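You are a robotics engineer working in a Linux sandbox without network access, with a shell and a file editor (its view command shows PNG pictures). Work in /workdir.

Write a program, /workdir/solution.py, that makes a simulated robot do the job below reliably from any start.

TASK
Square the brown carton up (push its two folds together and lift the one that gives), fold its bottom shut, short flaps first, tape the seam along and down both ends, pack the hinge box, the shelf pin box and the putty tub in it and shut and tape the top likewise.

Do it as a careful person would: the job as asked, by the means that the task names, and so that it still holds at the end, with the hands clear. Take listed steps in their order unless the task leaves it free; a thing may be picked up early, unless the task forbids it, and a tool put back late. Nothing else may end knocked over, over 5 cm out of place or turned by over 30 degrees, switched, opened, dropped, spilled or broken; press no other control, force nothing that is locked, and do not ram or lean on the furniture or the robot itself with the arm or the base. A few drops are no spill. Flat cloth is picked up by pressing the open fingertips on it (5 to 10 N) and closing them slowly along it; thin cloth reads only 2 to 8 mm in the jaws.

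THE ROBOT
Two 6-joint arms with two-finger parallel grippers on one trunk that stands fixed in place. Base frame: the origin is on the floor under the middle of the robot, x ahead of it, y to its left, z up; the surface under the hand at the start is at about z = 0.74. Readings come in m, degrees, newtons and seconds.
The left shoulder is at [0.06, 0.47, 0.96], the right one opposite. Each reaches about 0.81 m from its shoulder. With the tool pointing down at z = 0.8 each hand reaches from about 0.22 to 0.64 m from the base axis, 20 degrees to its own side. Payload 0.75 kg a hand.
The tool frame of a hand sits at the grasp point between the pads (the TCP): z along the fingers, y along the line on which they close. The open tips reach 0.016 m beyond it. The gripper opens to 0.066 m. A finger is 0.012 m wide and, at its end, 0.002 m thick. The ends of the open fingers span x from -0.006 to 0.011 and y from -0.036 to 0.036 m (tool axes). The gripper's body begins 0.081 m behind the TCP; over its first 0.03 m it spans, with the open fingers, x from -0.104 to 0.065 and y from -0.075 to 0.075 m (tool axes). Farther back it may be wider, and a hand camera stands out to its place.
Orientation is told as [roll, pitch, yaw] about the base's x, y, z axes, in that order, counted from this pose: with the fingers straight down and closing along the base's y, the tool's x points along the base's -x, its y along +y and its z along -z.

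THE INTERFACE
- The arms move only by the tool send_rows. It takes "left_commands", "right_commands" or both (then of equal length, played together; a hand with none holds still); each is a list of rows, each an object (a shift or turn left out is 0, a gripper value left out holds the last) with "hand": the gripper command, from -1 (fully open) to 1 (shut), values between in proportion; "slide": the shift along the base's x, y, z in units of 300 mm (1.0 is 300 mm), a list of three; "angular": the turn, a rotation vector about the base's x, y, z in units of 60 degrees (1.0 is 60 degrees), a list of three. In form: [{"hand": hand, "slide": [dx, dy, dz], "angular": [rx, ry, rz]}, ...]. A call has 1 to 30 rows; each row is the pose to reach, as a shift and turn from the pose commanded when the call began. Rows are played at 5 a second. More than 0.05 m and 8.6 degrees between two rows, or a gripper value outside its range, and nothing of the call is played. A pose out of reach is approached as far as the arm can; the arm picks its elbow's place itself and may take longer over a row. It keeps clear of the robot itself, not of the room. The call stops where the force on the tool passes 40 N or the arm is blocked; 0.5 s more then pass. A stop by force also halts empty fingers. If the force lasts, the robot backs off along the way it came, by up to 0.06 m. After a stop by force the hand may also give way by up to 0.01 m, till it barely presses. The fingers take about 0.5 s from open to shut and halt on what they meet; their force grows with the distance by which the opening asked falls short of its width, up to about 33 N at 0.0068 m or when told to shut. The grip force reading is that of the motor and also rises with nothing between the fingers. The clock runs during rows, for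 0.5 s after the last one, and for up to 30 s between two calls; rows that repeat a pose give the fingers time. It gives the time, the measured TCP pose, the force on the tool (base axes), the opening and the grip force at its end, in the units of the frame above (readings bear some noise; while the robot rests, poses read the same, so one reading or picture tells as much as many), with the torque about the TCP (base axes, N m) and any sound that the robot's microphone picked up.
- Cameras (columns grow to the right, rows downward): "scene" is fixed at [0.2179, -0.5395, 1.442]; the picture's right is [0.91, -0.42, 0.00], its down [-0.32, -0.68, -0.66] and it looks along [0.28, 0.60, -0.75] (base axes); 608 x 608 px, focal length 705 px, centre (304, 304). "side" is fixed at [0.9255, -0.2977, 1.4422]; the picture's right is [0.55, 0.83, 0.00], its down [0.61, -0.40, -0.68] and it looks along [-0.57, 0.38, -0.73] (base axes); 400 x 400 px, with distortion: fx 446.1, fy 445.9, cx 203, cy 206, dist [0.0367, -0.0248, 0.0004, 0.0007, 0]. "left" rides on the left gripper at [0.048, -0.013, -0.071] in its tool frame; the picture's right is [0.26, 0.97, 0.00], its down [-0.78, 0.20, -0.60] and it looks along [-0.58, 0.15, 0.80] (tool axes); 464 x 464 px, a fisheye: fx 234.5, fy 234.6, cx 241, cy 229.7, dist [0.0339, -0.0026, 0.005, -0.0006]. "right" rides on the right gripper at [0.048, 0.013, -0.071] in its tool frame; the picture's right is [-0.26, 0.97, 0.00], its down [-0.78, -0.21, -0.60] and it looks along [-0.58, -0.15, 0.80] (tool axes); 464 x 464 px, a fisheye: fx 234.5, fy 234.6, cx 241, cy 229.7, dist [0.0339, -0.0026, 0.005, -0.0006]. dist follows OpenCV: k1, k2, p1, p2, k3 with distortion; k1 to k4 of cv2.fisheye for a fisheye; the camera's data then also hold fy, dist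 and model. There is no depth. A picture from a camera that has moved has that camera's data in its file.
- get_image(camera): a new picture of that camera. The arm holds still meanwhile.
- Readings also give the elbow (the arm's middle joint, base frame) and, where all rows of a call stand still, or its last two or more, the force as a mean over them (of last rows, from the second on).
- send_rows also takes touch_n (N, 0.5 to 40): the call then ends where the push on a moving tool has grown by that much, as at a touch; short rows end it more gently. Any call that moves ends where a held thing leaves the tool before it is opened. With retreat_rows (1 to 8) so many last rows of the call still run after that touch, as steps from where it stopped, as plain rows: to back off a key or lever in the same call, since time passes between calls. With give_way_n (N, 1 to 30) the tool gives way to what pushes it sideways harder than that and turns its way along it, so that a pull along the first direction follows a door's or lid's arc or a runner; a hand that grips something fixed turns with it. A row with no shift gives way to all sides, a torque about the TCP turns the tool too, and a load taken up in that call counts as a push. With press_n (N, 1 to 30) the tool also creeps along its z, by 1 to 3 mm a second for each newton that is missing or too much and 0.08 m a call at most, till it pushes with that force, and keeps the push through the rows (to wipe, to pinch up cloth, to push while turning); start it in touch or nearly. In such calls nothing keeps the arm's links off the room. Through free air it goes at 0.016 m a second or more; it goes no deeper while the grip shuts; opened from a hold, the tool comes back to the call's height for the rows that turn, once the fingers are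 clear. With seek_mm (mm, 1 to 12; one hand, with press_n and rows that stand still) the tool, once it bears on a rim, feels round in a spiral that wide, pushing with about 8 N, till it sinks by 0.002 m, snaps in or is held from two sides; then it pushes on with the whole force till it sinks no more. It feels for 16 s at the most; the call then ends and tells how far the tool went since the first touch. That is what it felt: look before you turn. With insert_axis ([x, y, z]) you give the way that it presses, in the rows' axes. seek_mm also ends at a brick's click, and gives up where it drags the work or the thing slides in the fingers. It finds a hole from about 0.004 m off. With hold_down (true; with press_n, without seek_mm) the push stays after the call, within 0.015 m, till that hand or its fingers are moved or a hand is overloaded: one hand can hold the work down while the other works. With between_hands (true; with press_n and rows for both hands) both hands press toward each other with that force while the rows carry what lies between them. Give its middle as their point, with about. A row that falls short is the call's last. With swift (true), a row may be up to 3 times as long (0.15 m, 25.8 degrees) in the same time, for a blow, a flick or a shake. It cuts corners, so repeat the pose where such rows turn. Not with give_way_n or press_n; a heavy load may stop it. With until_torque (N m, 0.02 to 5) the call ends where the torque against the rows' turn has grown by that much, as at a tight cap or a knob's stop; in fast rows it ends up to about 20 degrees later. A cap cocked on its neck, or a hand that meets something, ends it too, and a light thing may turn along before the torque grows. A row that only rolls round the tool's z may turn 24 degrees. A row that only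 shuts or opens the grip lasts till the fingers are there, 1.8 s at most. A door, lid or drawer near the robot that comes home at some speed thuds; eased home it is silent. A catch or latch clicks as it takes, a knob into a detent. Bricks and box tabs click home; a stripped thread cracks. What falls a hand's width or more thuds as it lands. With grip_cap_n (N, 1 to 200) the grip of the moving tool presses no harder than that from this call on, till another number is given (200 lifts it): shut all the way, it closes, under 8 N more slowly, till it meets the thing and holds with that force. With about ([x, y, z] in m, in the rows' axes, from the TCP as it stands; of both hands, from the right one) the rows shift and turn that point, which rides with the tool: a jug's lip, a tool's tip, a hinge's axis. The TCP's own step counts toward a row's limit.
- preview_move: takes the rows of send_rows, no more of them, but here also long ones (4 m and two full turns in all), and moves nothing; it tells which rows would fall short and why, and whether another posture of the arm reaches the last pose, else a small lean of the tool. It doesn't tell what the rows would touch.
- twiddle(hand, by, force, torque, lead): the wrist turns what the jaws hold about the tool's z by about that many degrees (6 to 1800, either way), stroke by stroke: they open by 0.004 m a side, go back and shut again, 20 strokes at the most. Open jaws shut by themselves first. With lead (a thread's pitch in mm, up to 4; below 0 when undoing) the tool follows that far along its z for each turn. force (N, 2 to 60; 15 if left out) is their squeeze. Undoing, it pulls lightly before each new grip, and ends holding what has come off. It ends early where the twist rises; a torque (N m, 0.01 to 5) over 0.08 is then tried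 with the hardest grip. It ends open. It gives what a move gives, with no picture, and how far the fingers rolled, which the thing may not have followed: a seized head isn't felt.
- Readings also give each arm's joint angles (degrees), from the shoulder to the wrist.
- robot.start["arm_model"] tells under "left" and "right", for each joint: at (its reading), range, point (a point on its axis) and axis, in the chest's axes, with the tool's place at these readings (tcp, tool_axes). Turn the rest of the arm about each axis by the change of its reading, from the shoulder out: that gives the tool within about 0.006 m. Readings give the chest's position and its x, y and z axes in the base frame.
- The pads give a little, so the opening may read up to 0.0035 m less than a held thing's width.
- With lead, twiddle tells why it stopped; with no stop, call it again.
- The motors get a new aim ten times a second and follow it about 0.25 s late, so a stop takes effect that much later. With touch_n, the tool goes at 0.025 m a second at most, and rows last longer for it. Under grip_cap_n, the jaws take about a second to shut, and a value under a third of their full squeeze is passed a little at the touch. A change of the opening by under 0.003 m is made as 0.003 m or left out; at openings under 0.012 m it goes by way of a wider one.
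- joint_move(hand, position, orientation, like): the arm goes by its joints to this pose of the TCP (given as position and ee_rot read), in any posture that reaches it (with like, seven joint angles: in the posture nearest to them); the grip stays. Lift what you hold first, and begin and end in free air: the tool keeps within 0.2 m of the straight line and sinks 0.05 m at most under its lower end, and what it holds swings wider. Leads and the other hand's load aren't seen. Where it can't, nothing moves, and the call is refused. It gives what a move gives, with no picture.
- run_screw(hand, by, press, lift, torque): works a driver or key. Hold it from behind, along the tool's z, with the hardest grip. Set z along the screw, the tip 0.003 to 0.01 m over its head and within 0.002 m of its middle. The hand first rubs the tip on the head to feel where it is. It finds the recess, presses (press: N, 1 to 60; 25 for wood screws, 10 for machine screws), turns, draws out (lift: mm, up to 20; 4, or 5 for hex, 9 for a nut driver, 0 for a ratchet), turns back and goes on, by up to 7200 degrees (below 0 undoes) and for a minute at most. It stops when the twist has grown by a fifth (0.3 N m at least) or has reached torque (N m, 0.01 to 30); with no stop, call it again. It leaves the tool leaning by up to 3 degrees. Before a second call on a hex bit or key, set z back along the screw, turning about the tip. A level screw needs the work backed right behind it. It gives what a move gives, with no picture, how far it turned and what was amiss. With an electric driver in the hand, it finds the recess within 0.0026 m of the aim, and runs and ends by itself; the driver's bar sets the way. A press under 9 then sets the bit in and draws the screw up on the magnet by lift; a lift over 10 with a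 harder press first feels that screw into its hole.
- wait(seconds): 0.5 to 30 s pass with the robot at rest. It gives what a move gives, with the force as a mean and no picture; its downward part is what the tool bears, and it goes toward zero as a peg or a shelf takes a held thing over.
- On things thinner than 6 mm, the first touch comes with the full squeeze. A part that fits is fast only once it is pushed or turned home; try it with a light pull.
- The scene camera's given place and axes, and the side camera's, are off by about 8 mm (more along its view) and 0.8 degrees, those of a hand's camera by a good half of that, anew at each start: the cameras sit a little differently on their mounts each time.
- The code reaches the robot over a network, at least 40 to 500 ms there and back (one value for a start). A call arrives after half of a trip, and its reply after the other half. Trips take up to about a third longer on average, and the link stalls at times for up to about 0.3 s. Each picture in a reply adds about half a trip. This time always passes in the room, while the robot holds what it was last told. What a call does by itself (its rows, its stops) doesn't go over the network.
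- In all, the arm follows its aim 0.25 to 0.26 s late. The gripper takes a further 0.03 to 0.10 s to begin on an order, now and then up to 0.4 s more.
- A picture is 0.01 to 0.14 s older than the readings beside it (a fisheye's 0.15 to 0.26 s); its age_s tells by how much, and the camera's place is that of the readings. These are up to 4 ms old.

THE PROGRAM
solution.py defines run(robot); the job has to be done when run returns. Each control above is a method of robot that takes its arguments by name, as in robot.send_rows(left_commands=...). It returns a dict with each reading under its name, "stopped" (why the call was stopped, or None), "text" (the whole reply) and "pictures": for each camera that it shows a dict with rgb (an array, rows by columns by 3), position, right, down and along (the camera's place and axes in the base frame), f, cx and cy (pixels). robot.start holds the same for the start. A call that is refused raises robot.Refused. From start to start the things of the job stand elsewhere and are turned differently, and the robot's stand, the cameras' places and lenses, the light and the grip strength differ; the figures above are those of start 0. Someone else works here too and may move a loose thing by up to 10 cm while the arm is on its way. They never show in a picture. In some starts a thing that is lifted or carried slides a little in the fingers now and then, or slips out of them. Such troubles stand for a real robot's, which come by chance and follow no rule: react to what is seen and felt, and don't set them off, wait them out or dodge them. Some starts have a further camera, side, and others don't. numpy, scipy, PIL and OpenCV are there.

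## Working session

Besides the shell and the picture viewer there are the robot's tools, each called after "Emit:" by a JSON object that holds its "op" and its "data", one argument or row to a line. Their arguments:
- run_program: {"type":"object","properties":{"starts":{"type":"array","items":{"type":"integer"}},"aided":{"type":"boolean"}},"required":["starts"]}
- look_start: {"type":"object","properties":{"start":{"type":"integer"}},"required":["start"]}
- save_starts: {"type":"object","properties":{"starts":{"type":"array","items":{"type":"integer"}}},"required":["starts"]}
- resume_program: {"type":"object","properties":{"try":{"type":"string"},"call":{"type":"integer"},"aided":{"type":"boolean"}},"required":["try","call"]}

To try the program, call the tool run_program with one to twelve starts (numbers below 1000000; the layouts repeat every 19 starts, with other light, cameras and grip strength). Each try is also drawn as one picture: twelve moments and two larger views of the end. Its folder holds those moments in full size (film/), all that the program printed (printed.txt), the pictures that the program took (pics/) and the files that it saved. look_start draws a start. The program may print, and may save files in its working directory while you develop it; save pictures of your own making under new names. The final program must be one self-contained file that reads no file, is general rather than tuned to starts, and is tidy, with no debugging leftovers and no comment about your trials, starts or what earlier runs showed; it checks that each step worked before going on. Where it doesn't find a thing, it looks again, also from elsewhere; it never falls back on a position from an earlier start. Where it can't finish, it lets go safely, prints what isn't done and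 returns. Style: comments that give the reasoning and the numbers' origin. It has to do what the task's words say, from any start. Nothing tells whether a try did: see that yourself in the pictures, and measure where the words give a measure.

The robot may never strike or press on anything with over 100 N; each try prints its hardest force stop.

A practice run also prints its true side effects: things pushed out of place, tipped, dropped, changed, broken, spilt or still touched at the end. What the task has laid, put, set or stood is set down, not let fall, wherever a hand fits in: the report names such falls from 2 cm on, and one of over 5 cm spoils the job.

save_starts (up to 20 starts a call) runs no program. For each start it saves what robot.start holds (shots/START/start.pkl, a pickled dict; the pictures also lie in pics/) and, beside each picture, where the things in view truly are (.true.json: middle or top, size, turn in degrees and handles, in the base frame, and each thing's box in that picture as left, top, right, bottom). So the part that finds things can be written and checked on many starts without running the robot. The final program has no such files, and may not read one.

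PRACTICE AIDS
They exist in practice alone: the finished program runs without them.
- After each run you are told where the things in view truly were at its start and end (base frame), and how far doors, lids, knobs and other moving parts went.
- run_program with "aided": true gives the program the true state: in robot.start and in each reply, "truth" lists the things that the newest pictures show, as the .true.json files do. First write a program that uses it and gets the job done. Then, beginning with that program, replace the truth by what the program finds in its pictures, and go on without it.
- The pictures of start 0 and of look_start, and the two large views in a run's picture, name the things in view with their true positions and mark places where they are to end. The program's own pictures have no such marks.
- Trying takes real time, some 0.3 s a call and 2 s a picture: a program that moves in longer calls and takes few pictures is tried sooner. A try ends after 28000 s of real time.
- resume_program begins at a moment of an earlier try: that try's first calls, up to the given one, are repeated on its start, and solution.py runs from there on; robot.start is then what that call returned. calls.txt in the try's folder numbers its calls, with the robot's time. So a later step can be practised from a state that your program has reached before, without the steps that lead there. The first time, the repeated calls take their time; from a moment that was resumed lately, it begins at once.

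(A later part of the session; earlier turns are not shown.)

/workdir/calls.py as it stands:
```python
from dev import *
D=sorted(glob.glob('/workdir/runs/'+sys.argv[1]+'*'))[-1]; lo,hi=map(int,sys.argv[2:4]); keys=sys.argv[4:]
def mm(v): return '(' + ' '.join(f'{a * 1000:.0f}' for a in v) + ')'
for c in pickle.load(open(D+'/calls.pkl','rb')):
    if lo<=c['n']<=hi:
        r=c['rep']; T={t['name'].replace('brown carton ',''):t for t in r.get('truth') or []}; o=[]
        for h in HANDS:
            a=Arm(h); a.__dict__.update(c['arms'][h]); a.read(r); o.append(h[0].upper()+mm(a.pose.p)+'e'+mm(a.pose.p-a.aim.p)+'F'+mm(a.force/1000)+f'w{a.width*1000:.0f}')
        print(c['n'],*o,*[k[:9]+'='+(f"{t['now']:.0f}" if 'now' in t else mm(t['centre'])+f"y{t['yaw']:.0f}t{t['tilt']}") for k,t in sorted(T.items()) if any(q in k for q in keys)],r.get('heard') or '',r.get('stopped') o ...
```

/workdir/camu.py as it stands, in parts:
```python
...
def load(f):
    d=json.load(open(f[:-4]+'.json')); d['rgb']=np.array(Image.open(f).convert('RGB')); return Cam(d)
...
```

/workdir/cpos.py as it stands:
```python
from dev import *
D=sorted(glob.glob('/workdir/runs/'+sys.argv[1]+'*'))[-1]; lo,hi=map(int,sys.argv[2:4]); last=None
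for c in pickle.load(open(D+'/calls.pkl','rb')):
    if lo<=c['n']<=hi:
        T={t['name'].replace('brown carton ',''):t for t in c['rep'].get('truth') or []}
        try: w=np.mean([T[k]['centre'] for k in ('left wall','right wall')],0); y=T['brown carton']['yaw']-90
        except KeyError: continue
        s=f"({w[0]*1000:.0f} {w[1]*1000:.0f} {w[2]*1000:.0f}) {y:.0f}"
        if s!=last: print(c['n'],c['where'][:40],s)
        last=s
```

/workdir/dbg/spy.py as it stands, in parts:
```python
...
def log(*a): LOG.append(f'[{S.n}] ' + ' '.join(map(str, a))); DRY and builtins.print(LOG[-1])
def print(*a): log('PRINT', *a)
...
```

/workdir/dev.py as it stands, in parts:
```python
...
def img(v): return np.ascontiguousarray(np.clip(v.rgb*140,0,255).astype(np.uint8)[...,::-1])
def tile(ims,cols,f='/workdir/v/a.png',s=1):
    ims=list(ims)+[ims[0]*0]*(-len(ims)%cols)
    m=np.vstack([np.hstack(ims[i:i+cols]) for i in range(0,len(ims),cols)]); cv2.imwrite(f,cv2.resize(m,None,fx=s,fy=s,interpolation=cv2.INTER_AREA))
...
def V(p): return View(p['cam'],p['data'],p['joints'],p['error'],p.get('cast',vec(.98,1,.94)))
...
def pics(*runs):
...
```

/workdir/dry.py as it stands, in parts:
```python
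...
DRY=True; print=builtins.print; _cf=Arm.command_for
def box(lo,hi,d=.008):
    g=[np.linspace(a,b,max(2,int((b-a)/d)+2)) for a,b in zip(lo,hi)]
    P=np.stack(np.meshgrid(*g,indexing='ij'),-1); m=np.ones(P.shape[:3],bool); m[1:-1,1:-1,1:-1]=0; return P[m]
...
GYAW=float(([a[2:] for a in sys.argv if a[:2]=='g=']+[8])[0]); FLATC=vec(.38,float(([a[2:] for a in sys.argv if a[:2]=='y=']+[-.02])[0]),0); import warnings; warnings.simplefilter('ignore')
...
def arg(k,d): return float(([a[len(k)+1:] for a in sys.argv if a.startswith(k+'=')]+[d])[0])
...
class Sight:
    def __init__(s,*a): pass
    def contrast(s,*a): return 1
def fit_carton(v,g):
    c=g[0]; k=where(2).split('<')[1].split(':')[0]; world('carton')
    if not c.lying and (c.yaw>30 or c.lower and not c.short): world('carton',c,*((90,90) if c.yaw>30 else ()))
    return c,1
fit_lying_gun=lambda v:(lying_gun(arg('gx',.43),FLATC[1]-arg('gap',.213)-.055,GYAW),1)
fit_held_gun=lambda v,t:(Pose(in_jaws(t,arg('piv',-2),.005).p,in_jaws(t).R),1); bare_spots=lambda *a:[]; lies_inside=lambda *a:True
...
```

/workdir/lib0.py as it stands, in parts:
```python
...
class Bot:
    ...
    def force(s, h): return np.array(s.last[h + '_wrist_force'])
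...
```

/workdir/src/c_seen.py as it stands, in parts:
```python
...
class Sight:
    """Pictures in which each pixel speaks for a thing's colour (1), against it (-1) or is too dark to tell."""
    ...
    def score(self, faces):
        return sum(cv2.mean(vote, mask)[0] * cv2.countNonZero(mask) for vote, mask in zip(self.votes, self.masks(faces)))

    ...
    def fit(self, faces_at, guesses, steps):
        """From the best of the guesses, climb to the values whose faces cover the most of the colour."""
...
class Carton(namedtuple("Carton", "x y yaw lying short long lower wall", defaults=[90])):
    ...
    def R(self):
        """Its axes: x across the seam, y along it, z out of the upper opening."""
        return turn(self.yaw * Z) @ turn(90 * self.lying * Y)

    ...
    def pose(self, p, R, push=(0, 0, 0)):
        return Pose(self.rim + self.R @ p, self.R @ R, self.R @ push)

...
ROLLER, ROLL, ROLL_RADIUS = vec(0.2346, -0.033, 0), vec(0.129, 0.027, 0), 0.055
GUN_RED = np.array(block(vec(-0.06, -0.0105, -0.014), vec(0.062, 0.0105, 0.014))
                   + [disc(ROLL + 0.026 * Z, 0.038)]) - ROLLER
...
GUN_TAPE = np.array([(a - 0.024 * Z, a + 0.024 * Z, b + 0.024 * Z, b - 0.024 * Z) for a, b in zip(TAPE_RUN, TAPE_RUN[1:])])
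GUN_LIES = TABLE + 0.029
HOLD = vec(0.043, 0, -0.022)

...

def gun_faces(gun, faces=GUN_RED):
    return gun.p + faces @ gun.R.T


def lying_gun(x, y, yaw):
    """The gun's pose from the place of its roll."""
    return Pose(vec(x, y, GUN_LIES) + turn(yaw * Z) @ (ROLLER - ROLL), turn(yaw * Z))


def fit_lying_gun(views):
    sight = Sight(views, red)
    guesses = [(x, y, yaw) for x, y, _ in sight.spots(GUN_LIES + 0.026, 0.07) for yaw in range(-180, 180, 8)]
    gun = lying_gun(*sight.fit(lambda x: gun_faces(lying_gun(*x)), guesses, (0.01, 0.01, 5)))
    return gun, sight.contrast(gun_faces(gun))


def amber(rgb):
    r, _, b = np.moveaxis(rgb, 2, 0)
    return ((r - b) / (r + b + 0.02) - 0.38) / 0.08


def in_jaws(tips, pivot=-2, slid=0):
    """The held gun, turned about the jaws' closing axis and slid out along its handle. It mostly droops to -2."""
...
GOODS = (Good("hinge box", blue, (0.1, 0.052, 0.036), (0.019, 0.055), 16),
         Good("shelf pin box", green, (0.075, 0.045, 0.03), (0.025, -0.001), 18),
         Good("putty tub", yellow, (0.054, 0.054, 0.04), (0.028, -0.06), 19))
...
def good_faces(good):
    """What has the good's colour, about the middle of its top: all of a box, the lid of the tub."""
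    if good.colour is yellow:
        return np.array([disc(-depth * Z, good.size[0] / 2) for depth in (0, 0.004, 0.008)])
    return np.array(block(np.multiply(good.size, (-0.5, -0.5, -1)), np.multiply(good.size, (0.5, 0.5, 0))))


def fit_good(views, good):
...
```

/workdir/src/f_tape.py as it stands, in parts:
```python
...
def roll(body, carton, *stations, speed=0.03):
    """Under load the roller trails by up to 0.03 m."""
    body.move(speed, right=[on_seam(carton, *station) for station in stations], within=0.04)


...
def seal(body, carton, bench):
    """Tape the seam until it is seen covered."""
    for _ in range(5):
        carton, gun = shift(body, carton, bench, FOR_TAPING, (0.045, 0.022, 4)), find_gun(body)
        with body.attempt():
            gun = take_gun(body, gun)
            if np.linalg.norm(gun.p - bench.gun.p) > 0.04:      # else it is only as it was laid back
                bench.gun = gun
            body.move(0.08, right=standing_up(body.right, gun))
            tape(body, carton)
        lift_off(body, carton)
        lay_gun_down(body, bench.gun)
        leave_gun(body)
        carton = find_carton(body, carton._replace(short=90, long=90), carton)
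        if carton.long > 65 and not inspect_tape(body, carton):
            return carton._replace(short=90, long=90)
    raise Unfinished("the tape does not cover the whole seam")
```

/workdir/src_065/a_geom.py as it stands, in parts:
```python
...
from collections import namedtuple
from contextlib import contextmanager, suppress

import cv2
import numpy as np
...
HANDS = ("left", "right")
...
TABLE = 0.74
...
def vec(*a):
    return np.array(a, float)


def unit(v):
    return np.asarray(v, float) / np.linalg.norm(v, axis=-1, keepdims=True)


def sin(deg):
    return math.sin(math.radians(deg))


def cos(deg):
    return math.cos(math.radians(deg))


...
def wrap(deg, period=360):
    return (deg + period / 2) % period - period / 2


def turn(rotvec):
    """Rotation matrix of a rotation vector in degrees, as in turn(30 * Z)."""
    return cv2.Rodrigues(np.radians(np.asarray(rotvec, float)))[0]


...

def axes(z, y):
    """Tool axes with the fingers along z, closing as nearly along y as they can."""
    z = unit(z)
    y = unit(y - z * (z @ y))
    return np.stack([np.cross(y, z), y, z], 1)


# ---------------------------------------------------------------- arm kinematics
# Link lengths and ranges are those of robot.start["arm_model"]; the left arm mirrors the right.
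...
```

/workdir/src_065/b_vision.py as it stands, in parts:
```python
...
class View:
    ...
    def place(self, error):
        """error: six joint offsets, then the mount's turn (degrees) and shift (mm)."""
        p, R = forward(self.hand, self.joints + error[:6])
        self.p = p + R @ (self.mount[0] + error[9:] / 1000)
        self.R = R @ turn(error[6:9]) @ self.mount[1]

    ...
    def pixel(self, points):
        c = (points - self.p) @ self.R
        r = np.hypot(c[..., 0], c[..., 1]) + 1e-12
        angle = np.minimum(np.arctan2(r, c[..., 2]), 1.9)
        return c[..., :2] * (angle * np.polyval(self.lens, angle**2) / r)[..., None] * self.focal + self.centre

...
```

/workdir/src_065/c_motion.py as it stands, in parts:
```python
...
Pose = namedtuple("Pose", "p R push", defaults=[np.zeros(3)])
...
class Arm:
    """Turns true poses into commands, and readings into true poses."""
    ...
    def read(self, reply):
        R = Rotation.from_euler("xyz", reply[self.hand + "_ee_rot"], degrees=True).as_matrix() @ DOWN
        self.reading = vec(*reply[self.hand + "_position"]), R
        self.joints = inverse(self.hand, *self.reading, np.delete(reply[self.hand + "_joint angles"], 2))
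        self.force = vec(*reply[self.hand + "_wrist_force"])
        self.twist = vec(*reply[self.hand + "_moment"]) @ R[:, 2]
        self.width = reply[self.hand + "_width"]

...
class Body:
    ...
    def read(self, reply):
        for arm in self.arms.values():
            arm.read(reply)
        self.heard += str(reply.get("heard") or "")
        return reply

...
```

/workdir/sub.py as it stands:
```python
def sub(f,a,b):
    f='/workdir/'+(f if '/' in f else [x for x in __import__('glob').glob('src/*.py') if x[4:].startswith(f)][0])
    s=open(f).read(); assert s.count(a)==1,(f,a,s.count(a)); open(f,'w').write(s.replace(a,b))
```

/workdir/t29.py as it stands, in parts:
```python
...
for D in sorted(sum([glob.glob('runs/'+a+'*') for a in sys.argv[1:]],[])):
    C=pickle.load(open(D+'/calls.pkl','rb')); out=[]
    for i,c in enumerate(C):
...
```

View /workdir/v/a.png

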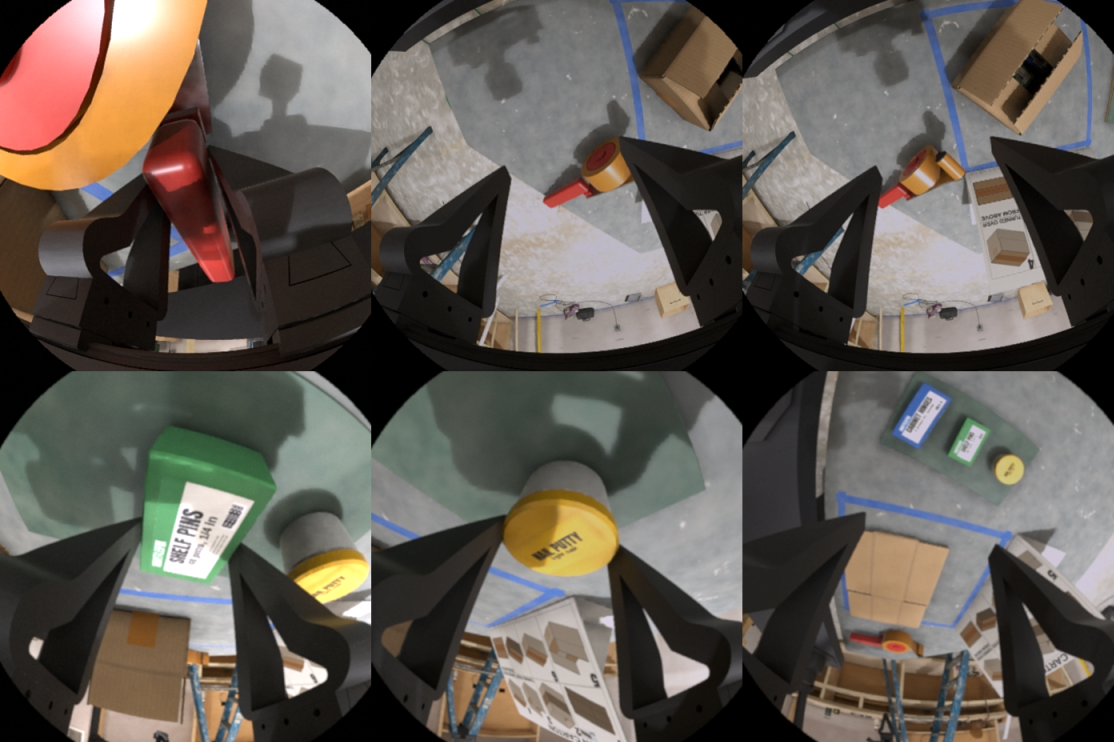

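```bash
cd /workdir && cat > t30.py <<'E'
from dev import *
for D in sorted(sum([glob.glob('runs/'+a+'*') for a in sys.argv[2:]],[])):
    C=pickle.load(open(D+'/calls.pkl','rb')); out=[]
    for i,c in enumerate(C):
        if c['where'].startswith(sys.argv[1]):
            T={t['name'][13:]:t for t in c['rep']['truth']}; w='bottom' if c['n']<200 else 'top'; o=''
            for h in HANDS:
                a=Arm(h); a.__dict__.update(c['arms'][h]); a.read(c['rep']); o+=f"e{(a.pose.p-a.aim.p)[2]*1000:.0f}F{a.force[2]:.0f} "
            out.append(o+'/'.join(f"{T.get(f'{k} {w} flap',{'now':-9})['now']:.0f}" for k in ('left','right','back','front')))
    print(D[5:].replace('_start','_'),' | '.join(out))
E
python3 t30.py catch_short_flaps:3 065 066; python3 t30.py crease_long_flaps:3 065 066; grep "fold_shut" runs/066_start16/log.txt | cut -c1-110
```

```text
065_10 e3F15 e-0F14 101/95/3/2 | e3F17 e-1F10 101/96/2/3
065_13 e4F15 e0F11 101/95/2/-0 | e4F15 e1F10 100/95/-0/2
065_8 e3F18 e1F14 101/95/3/0 | e4F16 e1F12 101/95/0/3
065_9 e2F15 e-0F11 101/95/2/0 | e2F15 e0F10 101/95/1/3
066_0 e14F20 e14F22 70/66/-1/-1 | e4F12 e1F8 100/94/3/1 | e4F8 e0F12 100/94/1/2
066_11 e3F16 e-0F10 101/95/2/0 | e3F14 e-0F13 101/95/-0/3
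066_12 e4F16 e1F13 101/95/3/1 | e5F13 e1F10 100/95/0/4
066_14 e3F14 e-1F9 101/95/3/1 | e3F15 e-1F8 101/95/1/2
066_15 e3F15 e1F13 101/95/2/0 | e4F16 e-0F8 101/95/1/2
066_16 e2F14 e0F13 101/95/2/1 | e2F13 e0F9 101/96/2/1
066_17 e3F15 e-1F11 101/95/2/0 | e3F15 e-1F9 100/94/1/1
066_18 e4F17 e1F13 101/95/2/-0 | e4F14 e1F11 100/94/-0/2
065_10 e-1F8 e3F8 90/90/84/90 | e-1F6 e-1F6 90/90/90/89
065_13 e1F7 e0F6 90/90/87/87 | e1F7 e0F7 90/90/88/88
065_8 e1F8 e1F7 90/90/89/88 | e-1F8 e-0F7 90/90/90/90
065_9 e0F7 e0F8 90/90/87/87 | e-1F6 e1F7 90/90/88/87
066_0 e5F6 e8F8 89/89/76/84 | e6F5 e3F9 89/89/82/83
066_11 e-1F7 e1F8 90/90/86/89 | e-0F6 e1F7 90/90/88/86
066_12 e1F8 e0F7 90/90/89/88 | e2F6 e1F7 90/90/88/89
066_14 e-1F6 e1F8 90/90/85/88 | e1F7 e1F8 90/90/87/84
066_15 e-0F6 e-1F7 90/90/90/90 | e1F5 e0F6 90/90/89/88
066_16 e-2F6 e2F8 90/90/87/89 | e3F6 e9F9 89/89/84/66
066_17 e-0F7 e0F8 90/90/85/88 | e2F7 e1F7 89/89/86/85
066_18 e2F6 e1F9 90/90/88/88 | e1F6 e0F7 90/90/89/89
[97] fold_shut:13 (370 49) -1  s40 l0 w90 err(-0 2 0) q0.67 LB=56 RB=54 W=88
[109] fold_shut:13 (369 49) 3  s40 l25 w90 err(-1 3 -0) q0.63 BB=25 FB=25 LB=84 RB=84
[120] fold_shut:13 (371 51) 7  s85 l50 w90 err(-1 2 -1) q0.70 BB=50 FB=51 LB=87 RB=87
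[338] fold_shut:13 (374 48) -1  s55 l0 w90 err(-1 3 0) q0.79 LT=52 RT=51
[354] fold_shut:13 (370 51) 0  s85 l20 w90 err(-3 4 -1) q0.78 BT=21 FT=20 LT=82 RT=82
[366] fold_shut:13 (378 56) 5  s85 l40 w90 err(-3 4 -0) q0.83 BT=46 FT=38 LT=87 RT=87
```

```bash
cd /workdir && grep "fold_shut:13\|flat" runs/066_start0/log.txt | cut -c1-120; python3 cpos.py 066_start0 99 116 | cut -c1-600; python3 calls.py 066_start0 109 116 "bottom flap" | cut -c1-150
```

```text
[22] flat (375 -92) 0 lying s0 l0 w2 err(-5 3 0) (0 -0 -0 -1 2 -2) (1 0 -0 -1 1 0)
[98] fold_shut:13 (379 13) 1  s40 l0 w90 err(-4 2 1) q0.73 LB=55 RB=55 W=87
[109] fold_shut:13 (391 18) 4  s35 l0 w90 err(-5 1 0) q0.58 LB=58 RB=55
[125] fold_shut:13 (388 18) 9  s40 l25 w90 err(-5 2 -0) q0.65 BB=23 FB=22 LB=83 RB=83
[136] fold_shut:13 (394 27) 15  s80 l50 w90 err(-6 2 -1) q0.71 BB=45 FB=46 LB=86 RB=87 FT=2
[361] fold_shut:13 (375 15) 2  s55 l0 w90 err(-4 4 -0) q0.80 LT=56 RT=51
[376] fold_shut:13 (376 15) 7  s85 l25 w90 err(-5 3 -0) q0.81 BT=22 FT=24 LT=83 RT=83
[386] fold_shut:13 (377 22) 12  s85 l45 w90 err(-7 4 0) q0.85 BT=47 FT=47 LT=87 RT=87
99 catch_short_flaps:1<fold_shut:12 (383 12 866) 0
102 catch_short_flaps:3<fold_shut:12 (389 10 866) 0
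103 catch_short_flaps:4<fold_shut:12 (397 18 866) 4
104 withdraw:6<attempt:7 (393 21 866) 6
105 withdraw:6<attempt:7 (396 16 866) 4
115 catch_short_flaps:3<fold_shut:12 (392 16 866) 4
116 catch_short_flaps:4<fold_shut:12 (392 19 866) 3
110 L(443 168 991)e(-1 -1 9)F(2 -0 2)w66 R(342 -132 995)e(-0 -1 9)F(0 -1 3)w66 back bott=1 front bot=1 left bott=58 right bot=55  
111 L(443 168 986)e(-1 -2 4)F(-6 2 -0)w66 R(343 -131 989)e(0 0 3)F(0 -1 2)w66 back bott=1 front bot=1 left bott=58 right bot=55  
112 L(443 168 984)e(-1 -1 2)F(-7 1 0)w66 R(342 -133 984)e(-1 -1 -2)F(-3 -0 1)w66 back bott=1 front bot=1 left bott=58 right bot=55  
113 L(445 170 982)e(1 1 -0)F(0 0 2)w66 R(345 -131 988)e(2 1 1)F(-4 -2 1)w66 back bott=1 front bot=1 left bott=58 right bot=55  
114 L(445 170 981)e(1 1 -1)F(1 -0 3)w66 R(343 -131 986)e(1 0 0)F(5 2 -2)w66 back bott=1 front bot=1 left bott=58 right bot=55  
115 L(448 90 936)e(-2 -5 4)F(3 -3 12)w65 R(332 -54 937)e(-5 3 1)F(3 5 8)w66 back bott=3 front bot=1 left bott=100 right bot=94  
116 L(439 93 941)e(7 5 -1)F(9 -4 2)w65 R(347 -48 941)e(-9 3 -2)F(-7 -5 6)w65 back bott=30 front bot=26 left bott=100 right bot=98  
```

```bash
cd /workdir && cat > t31.py <<'E'
import re,glob,sys
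for f in sorted(sum([glob.glob(f'runs/{a}*/log.txt') for a in sys.argv[1:]],[])):
    rows=[]
    for l in open(f):
        m=re.match(r'\[\d+\]\s+roll \((.*?)\) \((.*?)\)',l)
        if m:
            if m[1]=='-145 -54': rows.append({})
            if rows: rows[-1][m[1]]=m[2].split()
    print(f[5:-8].replace('_start','_').ljust(6),' | '.join(' '.join(f"{v[0]},{v[1 if k.endswith(' 12') else 2]}" for k,v in r.items() if re.match(r'-?126 (?!-40)|-87|11\d 12',k)) for r in rows))
E
python3 t31.py 066; cat > t32.py <<'E'
from dev import *
P=pics('066'); out={}
for i,(D,p) in enumerate(P):
    t=p['tag'].split('<')[0]
    if t=='take_gun:13':
        g,_=fit_lying_gun([V(P[i-1][1])]); s=Sight([V(p)],red); f=gun_faces(g); k='gun'; ax=g.R[:,0]
    elif t=='pick_up:10':
        good=min(GOODS,key=lambda g:np.linalg.norm(p['truth'][g.name]['centre']-p['poses']['left'].p))
        g,_=fit_good([V(P[i-1][1])],good); s=Sight([V(p)],good.colour); f=g.p+good_faces(good)@g.R.T; k=good.name; ax=g.R[:,0]
    else: continue
    x=s.fit(lambda x:f+g.R@(*x,0),[(d,0) for d in np.arange(-.06,.061,.02)],(.01,.005))
    out.setdefault(k,[]).append(f'{x[0]*1000:.0f},{x[1]*1000:.0f}')
for k,v in out.items(): print(k,*v)
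E
python3 t32.py
```

```text
066_0  1,-62 1,-9 -4,-88 -1,123 -1,-18 0,-55 | 1,-63 5,-10 -2,-88 1,119 1,-15 -1,-57
066_11 4,-63 4,-9 -1,-87 4,120 8,-25 9,-59 | 5,-63 5,-12 -0,-90 9,105 7,-24 5,-62
066_12 -4,-64 -1,-10 -4,-86 1,109 -3,-14 -1,-50 | -0,-60 -0,-7 -3,-85 -2,107 -4,-23 -7,-64
066_14 -1,-63 0,-9 -4,-87 -3,122 0,-27 2,-67 | 1,-60 8,-4 -5,-87 0,108 -1,-26 0,-63
066_15 -5,-63 -3,-9 -6,-85 -5,121 1,-18 -1,-55 | -2,-60 -2,-6 -5,-86 -3,121 5,-19 4,-59
066_16 1,-64 2,-11 -2,-91 6,102 6,-20 6,-65
066_17 2,-61 3,-6 0,-87 7,106 8,-21 8,-59 | 2,-60 2,-9 -6,-87 4,107 3,-13 2,-54
066_18 3,-65 5,-12 -1,-88 3,106 2,-20 2,-60 | 9,-64 2,-11 0,-89 4,105 0,-22 -0,-61
gun 0,-1 0,-1 -1,-2 -1,-1 2,-12 -2,-10 0,-2 -1,-2 -0,-1 0,-2 1,-3 0,-4 1,-3 -0,-1 -0,-1 -1,-3 -1,-3
hinge box -0,5 -0,2 -0,2 -1,2 -1,-1 0,0 -1,0 -0,0
shelf pin box -1,5 0,2 -0,1 -2,4 -3,-1 0,-0 0,-2 -1,-1 -2,-0
putty tub -3,-2 -2,-0 -0,-1 -3,-0 1,1 1,-1 1,-0 1,-0
```

```bash
cd /workdir; python3 - <<'E'
from dev import *
ims=[]
g=np.stack(np.meshgrid(np.arange(.1,.9,.004),np.arange(.3,-.8,-.004),[TABLE]),-1)[:,:,0]
seen=set()
for D,p in pics('065','066'):
    if p['tag'].startswith('find_gun') and D not in seen:
        seen.add(D); v=V(p); u=np.float32(v.pixel(g)); i=cv2.remap(img(v),u[...,0],u[...,1],cv2.INTER_LINEAR)
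        for x in np.arange(.2,.9,.1):
            for y in np.arange(-.7,.3,.1): cv2.circle(i,(int((x-.1)/.004+.5),int((.3-y)/.004+.5)),2 if abs(x-.5)+abs(y+.5)<.01 else 1,(0,0,255) if abs(x-.5)+abs(y+.5)<.01 else (0,255,255),-1)
        cv2.putText(i,D[9:],(2,270),0,.5,(0,255,0)); ims.append(i)
tile(ims,6)
E
```

```text
(no output)
```

View /workdir/v/a.png

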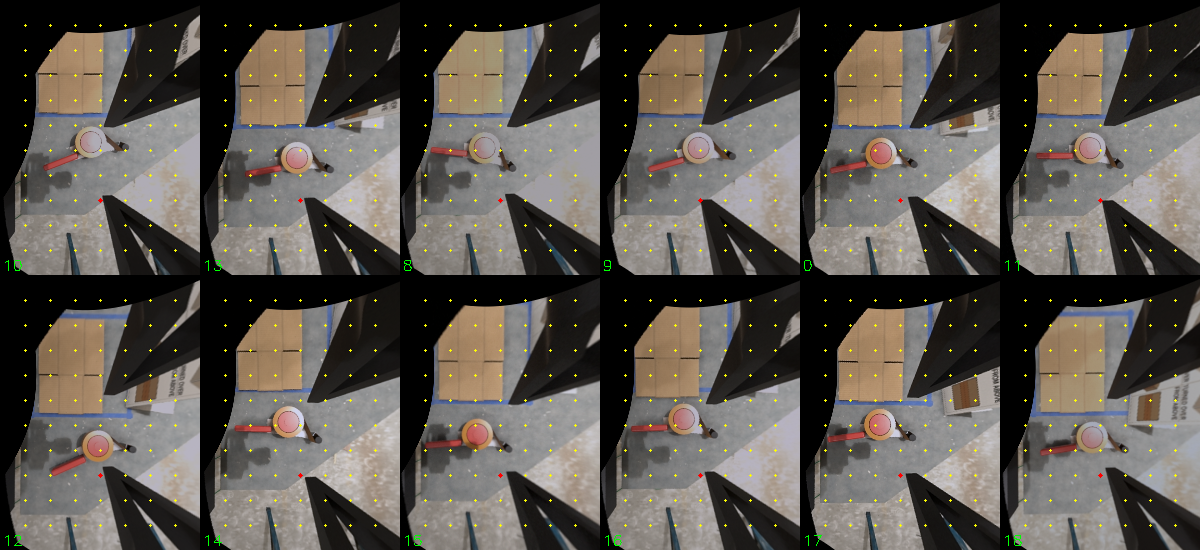

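```bash
cd /workdir && grep -n "self\.[a-zA-Z_]* *[,=]" src/b_vision.py | head -8 && cp -r src src_066 && python3 - <<'E'
from sub import sub
sub('c_s','''def lying_gun(x, y, yaw):
    """The gun's pose from the place of its roll."""
    return Pose(vec(x, y, GUN_LIES) + turn(yaw * Z) @ (ROLLER - ROLL), turn(yaw * Z))


def fit_lying_gun(views):
    sight = Sight(views, red)
    guesses = [(x, y, yaw) for x, y, _ in sight.spots(GUN_LIES + 0.026, 0.07) for yaw in range(-180, 180, 8)]
    gun = lying_gun(*sight.fit(lambda x: gun_faces(lying_gun(*x)), guesses, (0.01, 0.01, 5)))
    return gun, sight.contrast(gun_faces(gun))


def amber(rgb):
    r, _, b = np.moveaxis(rgb, 2, 0)
    return ((r - b) / (r + b + 0.02) - 0.38) / 0.08
''','''class Gun(namedtuple("Gun", "x y yaw rolls")):
    """The gun on the table: the middle of its roll of tape, its heading, and how many
    quarter turns about its handle it is from lying ready for use."""

    @property
    def R(self):
        return turn(self.yaw * Z) @ turn(-(0, 22, 0, 7)[self.rolls] * Y) @ turn(-90 * self.rolls * X)

    @property
    def p(self):
        return vec(self.x, self.y, TABLE + (0.029, ROLL_RADIUS, 0.029, 0.06)[self.rolls]) + self.R @ (ROLLER - ROLL)

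    def red_faces(self, view):
        """The handle and the nearer side of the hub."""
        return gun_faces(self, GUN_RED * (1, 1, np.sign((view.position - self.p) @ self.R[:, 2])))


def fit_lying_gun(view):
    """The red parts give its place. Which way up and round it lies takes the tape's colour as well."""
    sight, tape_sight, fits = Sight([view], red), Sight([view], amber), []
    spots = sight.spots(TABLE + 0.045, 0.07, 3)
    for rolls, half in product(range(4), (-90, 90)):
        # A red spot is on the hub or on the handle.
        guesses = [(x + reach * cos(yaw), y + reach * sin(yaw), yaw) for x, y, _ in spots
                   for yaw in range(half, half + 180, 10) for reach in (0, 0.12)]
        fits.append(Gun(*sight.fit(lambda x: Gun(*x, rolls).red_faces(view), guesses, (0.01, 0.01, 5)), rolls))
    gun = max(fits, key=lambda gun: sight.score(gun.red_faces(view)) + 0.3 * tape_sight.score(gun_faces(gun, GUN_TAPE)))
    return gun._replace(yaw=wrap(gun.yaw - 15) + 15), sight.contrast(gun.red_faces(view))
''')
sub('c_s','''def gun_faces(gun, faces=GUN_RED):''','''def amber(rgb):
    r, _, b = np.moveaxis(rgb, 2, 0)
    return ((r - b) / (r + b + 0.02) - 0.38) / 0.08


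def gun_faces(gun, faces):''')
sub('c_s','''GUN_LIES = TABLE + 0.029
''','')
sub('a_','''from contextlib import contextmanager, suppress
''','''from contextlib import contextmanager, suppress
from itertools import product
''')
sub('a_','''def axes(z, y):
    """Tool axes with the fingers along z, closing as nearly along y as they can."""
    z = unit(z)
    y = unit(y - z * (z @ y))
    return np.stack([np.cross(y, z), y, z], 1)


''','')
s=open('dry.py').read()
s=s.replace("def box(lo","def axes(z,y):\n    z=unit(z); y=unit(y-z*(z@y)); return np.stack([np.cross(y,z),y,z],1)\ndef box(lo",1)
s=s.replace("(lying_gun(arg('gx',.43),FLATC[1]-arg('gap',.213)-.055,GYAW),1)","(Gun(arg('gx',.43),FLATC[1]-arg('gap',.213)-.055,GYAW,0),1)").replace("    def contrast(s,*a): return 1","    def contrast(s,*a): return 1\n    def offset(s,*a): return np.zeros(2)\nGun.red_faces=lambda *a:0")
open('dry.py','w').write(s)
E
grep -n "axes(" src/*.py; cat > t33.py <<'E'
from dev import *
from multiprocessing import Pool
cv2.setNumThreads(1)
P=[(D,p) for D,p in pics(*sys.argv[1:]) if p['tag'].startswith(('find_gun','take_gun:5','take_gun:4'))]
def one(i):
    D,p=P[i]; t=time.process_time(); v=V(p); g,q=fit_lying_gun(v); t=time.process_time()-t; T=p['truth']['red tape gun']
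    c=g.p+g.R@(vec(.0931,.0176,0)-ROLLER)
    return D,p['n'],g.rolls,T['tilt'],int(np.linalg.norm(c-T['centre'])*1000),int(wrap(g.yaw-T['yaw'])),round(float(q),2),round(t,1)
R=Pool(4).map(one,range(len(P)))
print(len(R),'median q',np.median([r[6] for r in R]),'time',R[0][-1])
for r in R:
    if r[2] or r[3]>10 or r[4]>16 or abs(r[5])>5 or r[6]<.55: print(*r[:-1],end='; ')
E
nproc; python3 t33.py 053 054 064 065 066
```

```text
6:        self.hand, self.joints = hand, joints
7:        self.focal, self.centre = vec(data["f"], data["fy"]), vec(data["cx"], data["cy"]) - 0.5
8:        self.lens = np.r_[np.asarray(data["dist"], float)[::-1], 1.0]
11:        self.mount = R.T @ (np.asarray(data["position"]) - p), R.T @ u @ vt
14:        self.cast = self.table_tint(rgb) if cast is None else cast
16:        self.rgb = rgb / np.float32(self.cast * np.percentile(rgb[..., 1], 75))
20:        p, R = forward(self.hand, self.joints + error[:6])
21:        self.p = p + R @ (self.mount[0] + error[9:] / 1000)
src/c_seen.py:111:        return self.middle + quad(*np.swapaxes(corners, 0, 1)).swapaxes(0, 1) @ self.R.T
2multiprocessing.pool.RemoteTraceback: 
"""
Traceback (most recent call last):
  File "/workdir/t33.py", line 6, in one
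    D,p=P[i]; t=time.process_time(); v=V(p); g,q=fit_lying_gun(v); t=time.process_time()-t; T=p['truth']['red tape gun']
                                                 ~~~~~~~~~~~~~^^^
  File "/workdir/src/c_seen.py", line 204, in fit_lying_gun
    fits.append(Gun(*sight.fit(lambda x: Gun(*x, rolls).red_faces(view), guesses, (0.01, 0.01, 5)), rolls))
                     ~~~~~~~~~^^^^^^^^^^^^^^^^^^^^^^^^^^^^^^^^^^^^^^^^^^^^^^^^^^^^^^^^^^^^^^^^^^^^
  File "/workdir/src/c_seen.py", line 46, in fit
    x = np.array(max(guesses, key=lambda guess: self.score(faces_at(guess))), float)
                 ~~~^^^^^^^^^^^^^^^^^^^^^^^^^^^^^^^^^^^^^^^^^^^^^^^^^^^^^^^^
  File "/workdir/src/c_seen.py", line 46, in <lambda>
    x = np.array(max(guesses, key=lambda guess: self.score(faces_at(guess))), float)
                                                           ~~~~~~~~^^^^^^^
  File "/workdir/src/c_seen.py", line 204, in <lambda>
    fits.append(Gun(*sight.fit(lambda x: Gun(*x, rolls).red_faces(view), guesses, (0.01, 0.01, 5)), rolls))
                                         ~~~~~~~~~~~~~~~~~~~~~~~~^^^^^^
  File "/workdir/src/c_seen.py", line 193, in red_faces
    return gun_faces(self, GUN_RED * (1, 1, np.sign((view.position - self.p) @ self.R[:, 2])))
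                                                     ^^^^^^^^^^^^^
AttributeError: 'View' object has no attribute 'position'
"""

The above exception was the direct cause of the following exception:

Traceback (most recent call last):
  File "/workdir/t33.py", line 9, in <module>
    R=Pool(4).map(one,range(len(P)))
AttributeError: 'View' object has no attribute 'position'
```

```bash
cd /workdir && sed -i 's/view.position/view.p/' src/c_seen.py && sed -i 's/Pool(4)/Pool(2)/' t33.py && timeout 550 python3 t33.py 053 054 064 065 066 2>&1 | tail -4
```

```text
122 median q 0.77 time 0.6
053_start6 197 3 0 181 -178 0.75; 054_start8 25 3 0 177 -179 0.73; 054_start8 173 3 0 181 179 0.71; 054_start8 300 2 176 194 -177 0.76; 054_start8 303 3 176 193 -179 0.66; 054_start8 306 0 176 201 -179 0.49; 064_start8 25 3 0 181 178 0.74; 064_start8 140 3 0 176 179 0.75; 064_start9 143 1 0 180 177 0.58; 064_start9 212 1 0 181 177 0.61; 064_start9 290 3 0 179 178 0.68; 065_start10 25 3 0 181 -179 0.69; 065_start10 354 3 0 179 179 0.7; 065_start8 25 3 0 179 179 0.72; 065_start8 136 3 0 180 179 0.71; 065_start8 352 3 0 182 179 0.75; 065_start9 349 1 0 182 177 0.61; 066_start16 423 1 90 5 0 0.76; 066_start16 426 1 90 6 0 0.82; 066_start16 429 0 90 32 -21 0.56; 
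```

```bash
cd /workdir && python3 - <<'E'
from sub import sub
sub('c_s','''    gun = max(fits, key=lambda gun: sight.score(gun.red_faces(view)) + 0.3 * tape_sight.score(gun_faces(gun, GUN_TAPE)))
    return gun._replace(yaw=wrap(gun.yaw - 15) + 15), sight.contrast(gun.red_faces(view))
''','''    contrast, gun = max((0.55 * sight.contrast(gun.red_faces(view)) + 0.45 * tape_sight.contrast(gun_faces(gun, GUN_TAPE)), gun)
                        for gun in fits)
    return gun._replace(yaw=wrap(gun.yaw - 15) + 15), contrast
''')
s=open('t33.py').read()
s=s.replace("round(float(q),2),round(t,1)","round(float(q),2),*[f'{Sight([v],c).contrast(f):.2f}'[1:] for c,f in ((red,g.red_faces(v)),(amber,gun_faces(g,GUN_TAPE)),(card,gun_faces(g,GUN_TAPE)))],p['tag'][0],round(t,1)").replace("return D,","return D[1:].replace('_start','_'),")
open('t33.py','w').write(s)
E
timeout 550 python3 t33.py 053 054 064 065 066 2>&1 | tail -4
```

```text
122 median q 0.45 time 0.6
53_6 65 3 0 176 -178 0.42 .79 0.03 0.21 f; 53_6 197 3 0 181 -178 0.43 .75 .05 .04 f; 53_6 237 3 0 178 -178 0.44 .79 .02 0.11 f; 53_6 241 2 0 69 -115 0.65 .87 .38 .07 t; 54_4 25 0 0 2 0 0.4 .81 0.09 .21 f; 54_5 25 0 0 3 0 0.42 .76 .01 .17 f; 54_5 129 0 0 3 0 0.46 .82 .01 .16 f; 54_5 133 0 0 52 94 0.57 .92 .14 .16 t; 54_5 228 0 0 3 0 0.47 .85 0.00 .14 f; 54_5 232 0 0 52 94 0.59 .92 .19 .16 t; 54_5 327 0 0 4 0 0.45 .84 0.02 .11 f; 54_5 331 0 0 51 92 0.58 .90 .19 .20 t; 54_5 387 0 0 3 0 0.47 .86 0.00 .15 f; 54_5 391 0 0 54 99 0.57 .91 .15 .16 t; 54_7 25 0 0 2 0 0.51 .85 .10 .30 f; 54_7 160 0 0 2 0 0.5 .84 .08 .31 f; 54_8 25 3 0 177 -179 0.41 .73 .01 0.01 f; 54_8 28 0 0 0 0 0.42 .77 0.01 .39 f; 54_8 173 3 0 181 179 0.4 .71 .02 .02 f; 54_8 176 0 0 0 0 0.44 .79 .00 .32 f; 54_8 300 2 176 194 -177 0.42 .76 .01 .01 f; 54_8 303 3 176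 193 -179 0.37 .66 .01 .01 f; 54_8 306 3 176 190 -175 0.33 .61 0.00 0.00 f; 64_13 25 0 0 11 0 0.44 .79 .00 .20 f; 64_13 135 0 0 11 0 0.44 .80 .00 .22 f; 64_13 139 2 0 83 -124 0.64 .95 .26 .05 t; 64_13 210 0 0 11 0 0.45 .81 .00 .21 f; 64_13 214 2 0 83 -127 0.62 .95 .21 .05 t; 64_4 25 0 0 3 0 0.4 .81 0.09 .22 f; 64_4 136 0 0 3 0 0.41 .81 0.08 .24 f; 64_4 140 0 0 58 100 0.63 .92 .27 .11 t; 64_4 366 0 0 4 0 0.42 .81 0.05 .26 f; 64_4 370 2 0 73 -119 0.65 .88 .37 .10 t; 64_4 438 0 0 4 0 0.4 .81 0.10 .18 f; 64_4 442 0 0 49 80 0.64 .90 .31 .12 t; 64_8 25 3 0 181 178 0.42 .74 .01 .01 f; 64_8 28 0 0 1 0 0.41 .76 0.01 .38 f; 64_8 140 3 0 176 179 0.42 .75 .01 0.02 f; 64_8 143 0 0 0 0 0.43 .79 0.01 .36 f; 64_9 25 0 0 1 0 0.42 .75 .01 .12 f; 64_9 143 3 0 178 179 0.37 .68 .00 0.02 f; 64_9 147 0 0 50 81 0.59 .93 .18 .15 t; 64_9 212 3 0 177 178 0.36 .66 .00 0.03 f; 64_9 215 0 0 2 0 0.53 .85 .14 .34 f; 64_9 219 0 0 59 98 0.59 .90 .21 .11 t; 64_9 290 3 0 179 178 0.38 .68 .00 .00 f; 64_9 294 0 0 58 96 0.59 .93 .17 .11 t; 65_10 25 3 0 181 -179 0.38 .69 .00 .00 f; 65_10 139 0 0 0 0 0.4 .72 .00 .04 f; 65_10 143 0 0 49 86 0.63 .85 .35 .13 t; 65_10 354 3 0 179 179 0.38 .70 .00 .00 f; 65_13 25 0 0 11 0 0.45 .81 .00 .22 f; 65_13 133 0 0 12 0 0.43 .78 .00 .22 f; 65_13 137 2 0 84 -124 0.65 .95 .28 .10 t; 65_13 207 0 0 13 1 0.46 .83 .00 .23 f; 65_13 211 2 0 69 137 0.57 .95 .11 .10 t; 65_13 433 0 0 12 0 0.44 .80 .00 .22 f; 65_13 437 0 0 86 -162 0.57 .94 .10 .03 t; 65_8 25 3 0 179 179 0.4 .72 .01 .01 f; 65_8 28 0 0 1 0 0.42 .76 0.00 .39 f; 65_8 136 3 0 180 179 0.4 .71 .02 .02 f; 65_8 139 0 0 1 0 0.41 .75 0.01 .37 f; 65_8 352 3 0 182 179 0.42 .75 .01 .01 f; 65_8 355 0 0 1 0 0.43 .77 .01 .39 f; 65_8 359 0 0 2 0 0.44 .75 .07 .16 t; 65_9 25 0 0 2 0 0.41 .73 .01 .12 f; 65_9 140 0 0 0 0 0.4 .72 .01 .11 f; 65_9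 144 0 0 55 90 0.6 .93 .19 .08 t; 65_9 349 3 0 180 179 0.38 .68 .00 .00 f; 65_9 353 0 0 60 102 0.59 .90 .21 .10 t; 66_0 25 0 0 3 0 0.43 .82 0.06 .19 f; 66_0 148 0 0 3 0 0.44 .83 0.04 .22 f; 66_0 399 0 0 3 0 0.44 .82 0.04 .21 f; 66_0 403 0 0 48 86 0.62 .84 .35 .15 t; 66_11 25 3 0 181 178 0.39 .71 .00 0.06 f; 66_11 137 0 0 6 -1 0.39 .70 .00 .01 f; 66_11 141 0 0 50 85 0.66 .91 .36 .10 t; 66_11 349 0 0 5 0 0.41 .74 .00 .03 f; 66_11 353 0 0 53 92 0.66 .88 .38 .10 t; 66_12 25 0 0 1 0 0.5 .84 .08 .30 f; 66_12 139 0 0 1 0 0.5 .86 .07 .32 f; 66_12 163 0 0 0 0 0.52 .86 .11 .28 f; 66_12 167 0 0 46 79 0.6 .88 .25 .14 t; 66_12 434 0 0 1 0 0.48 .84 .04 .30 f; 66_12 438 2 0 69 -126 0.68 .91 .40 .16 t; 66_14 25 0 0 1 0 0.42 .76 0.00 .03 f; 66_14 139 0 0 1 0 0.41 .74 0.00 .05 f; 66_14 143 0 0 54 89 0.62 .86 .33 .09 t; 66_14 372 0 0 1 0 0.42 .79 0.02 .08 f; 66_15 25 0 0 3 0 0.46 .79 .05 .24 f; 66_15 132 0 0 4 0 0.47 .79 .08 .21 f; 66_15 353 0 0 3 0 0.47 .80 .06 .25 f; 66_16 25 0 0 5 0 0.4 .74 0.03 .04 f; 66_16 131 3 0 173 179 0.39 .70 .01 0.01 f; 66_16 378 3 0 171 178 0.41 .73 .01 0.08 f; 66_16 400 0 0 6 0 0.46 .78 .07 .20 f; 66_16 404 0 0 2 0 0.53 .69 .33 .21 t; 66_16 423 1 90 5 0 0.64 .76 .48 .41 f; 66_16 426 1 90 6 0 0.55 .82 .21 .50 f; 66_16 429 1 90 9 -1 0.32 .62 0.03 .03 f; 66_17 25 0 0 0 0 0.42 .80 0.05 .16 f; 66_17 132 0 0 0 0 0.43 .80 0.03 .17 f; 66_17 136 0 0 56 95 0.64 .95 .27 .08 t; 66_17 353 0 0 1 0 0.43 .80 0.02 .20 f; 66_17 357 0 0 74 -172 0.59 .95 .15 .02 t; 66_18 25 0 0 13 0 0.37 .66 .01 .19 f; 66_18 131 0 0 12 0 0.37 .66 .01 .20 f; 66_18 135 0 0 59 88 0.67 .86 .43 .06 t; 66_18 351 0 0 12 1 0.37 .67 .01 .19 f; 66_18 355 0 0 58 87 0.66 .86 .42 .11 t; 
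```

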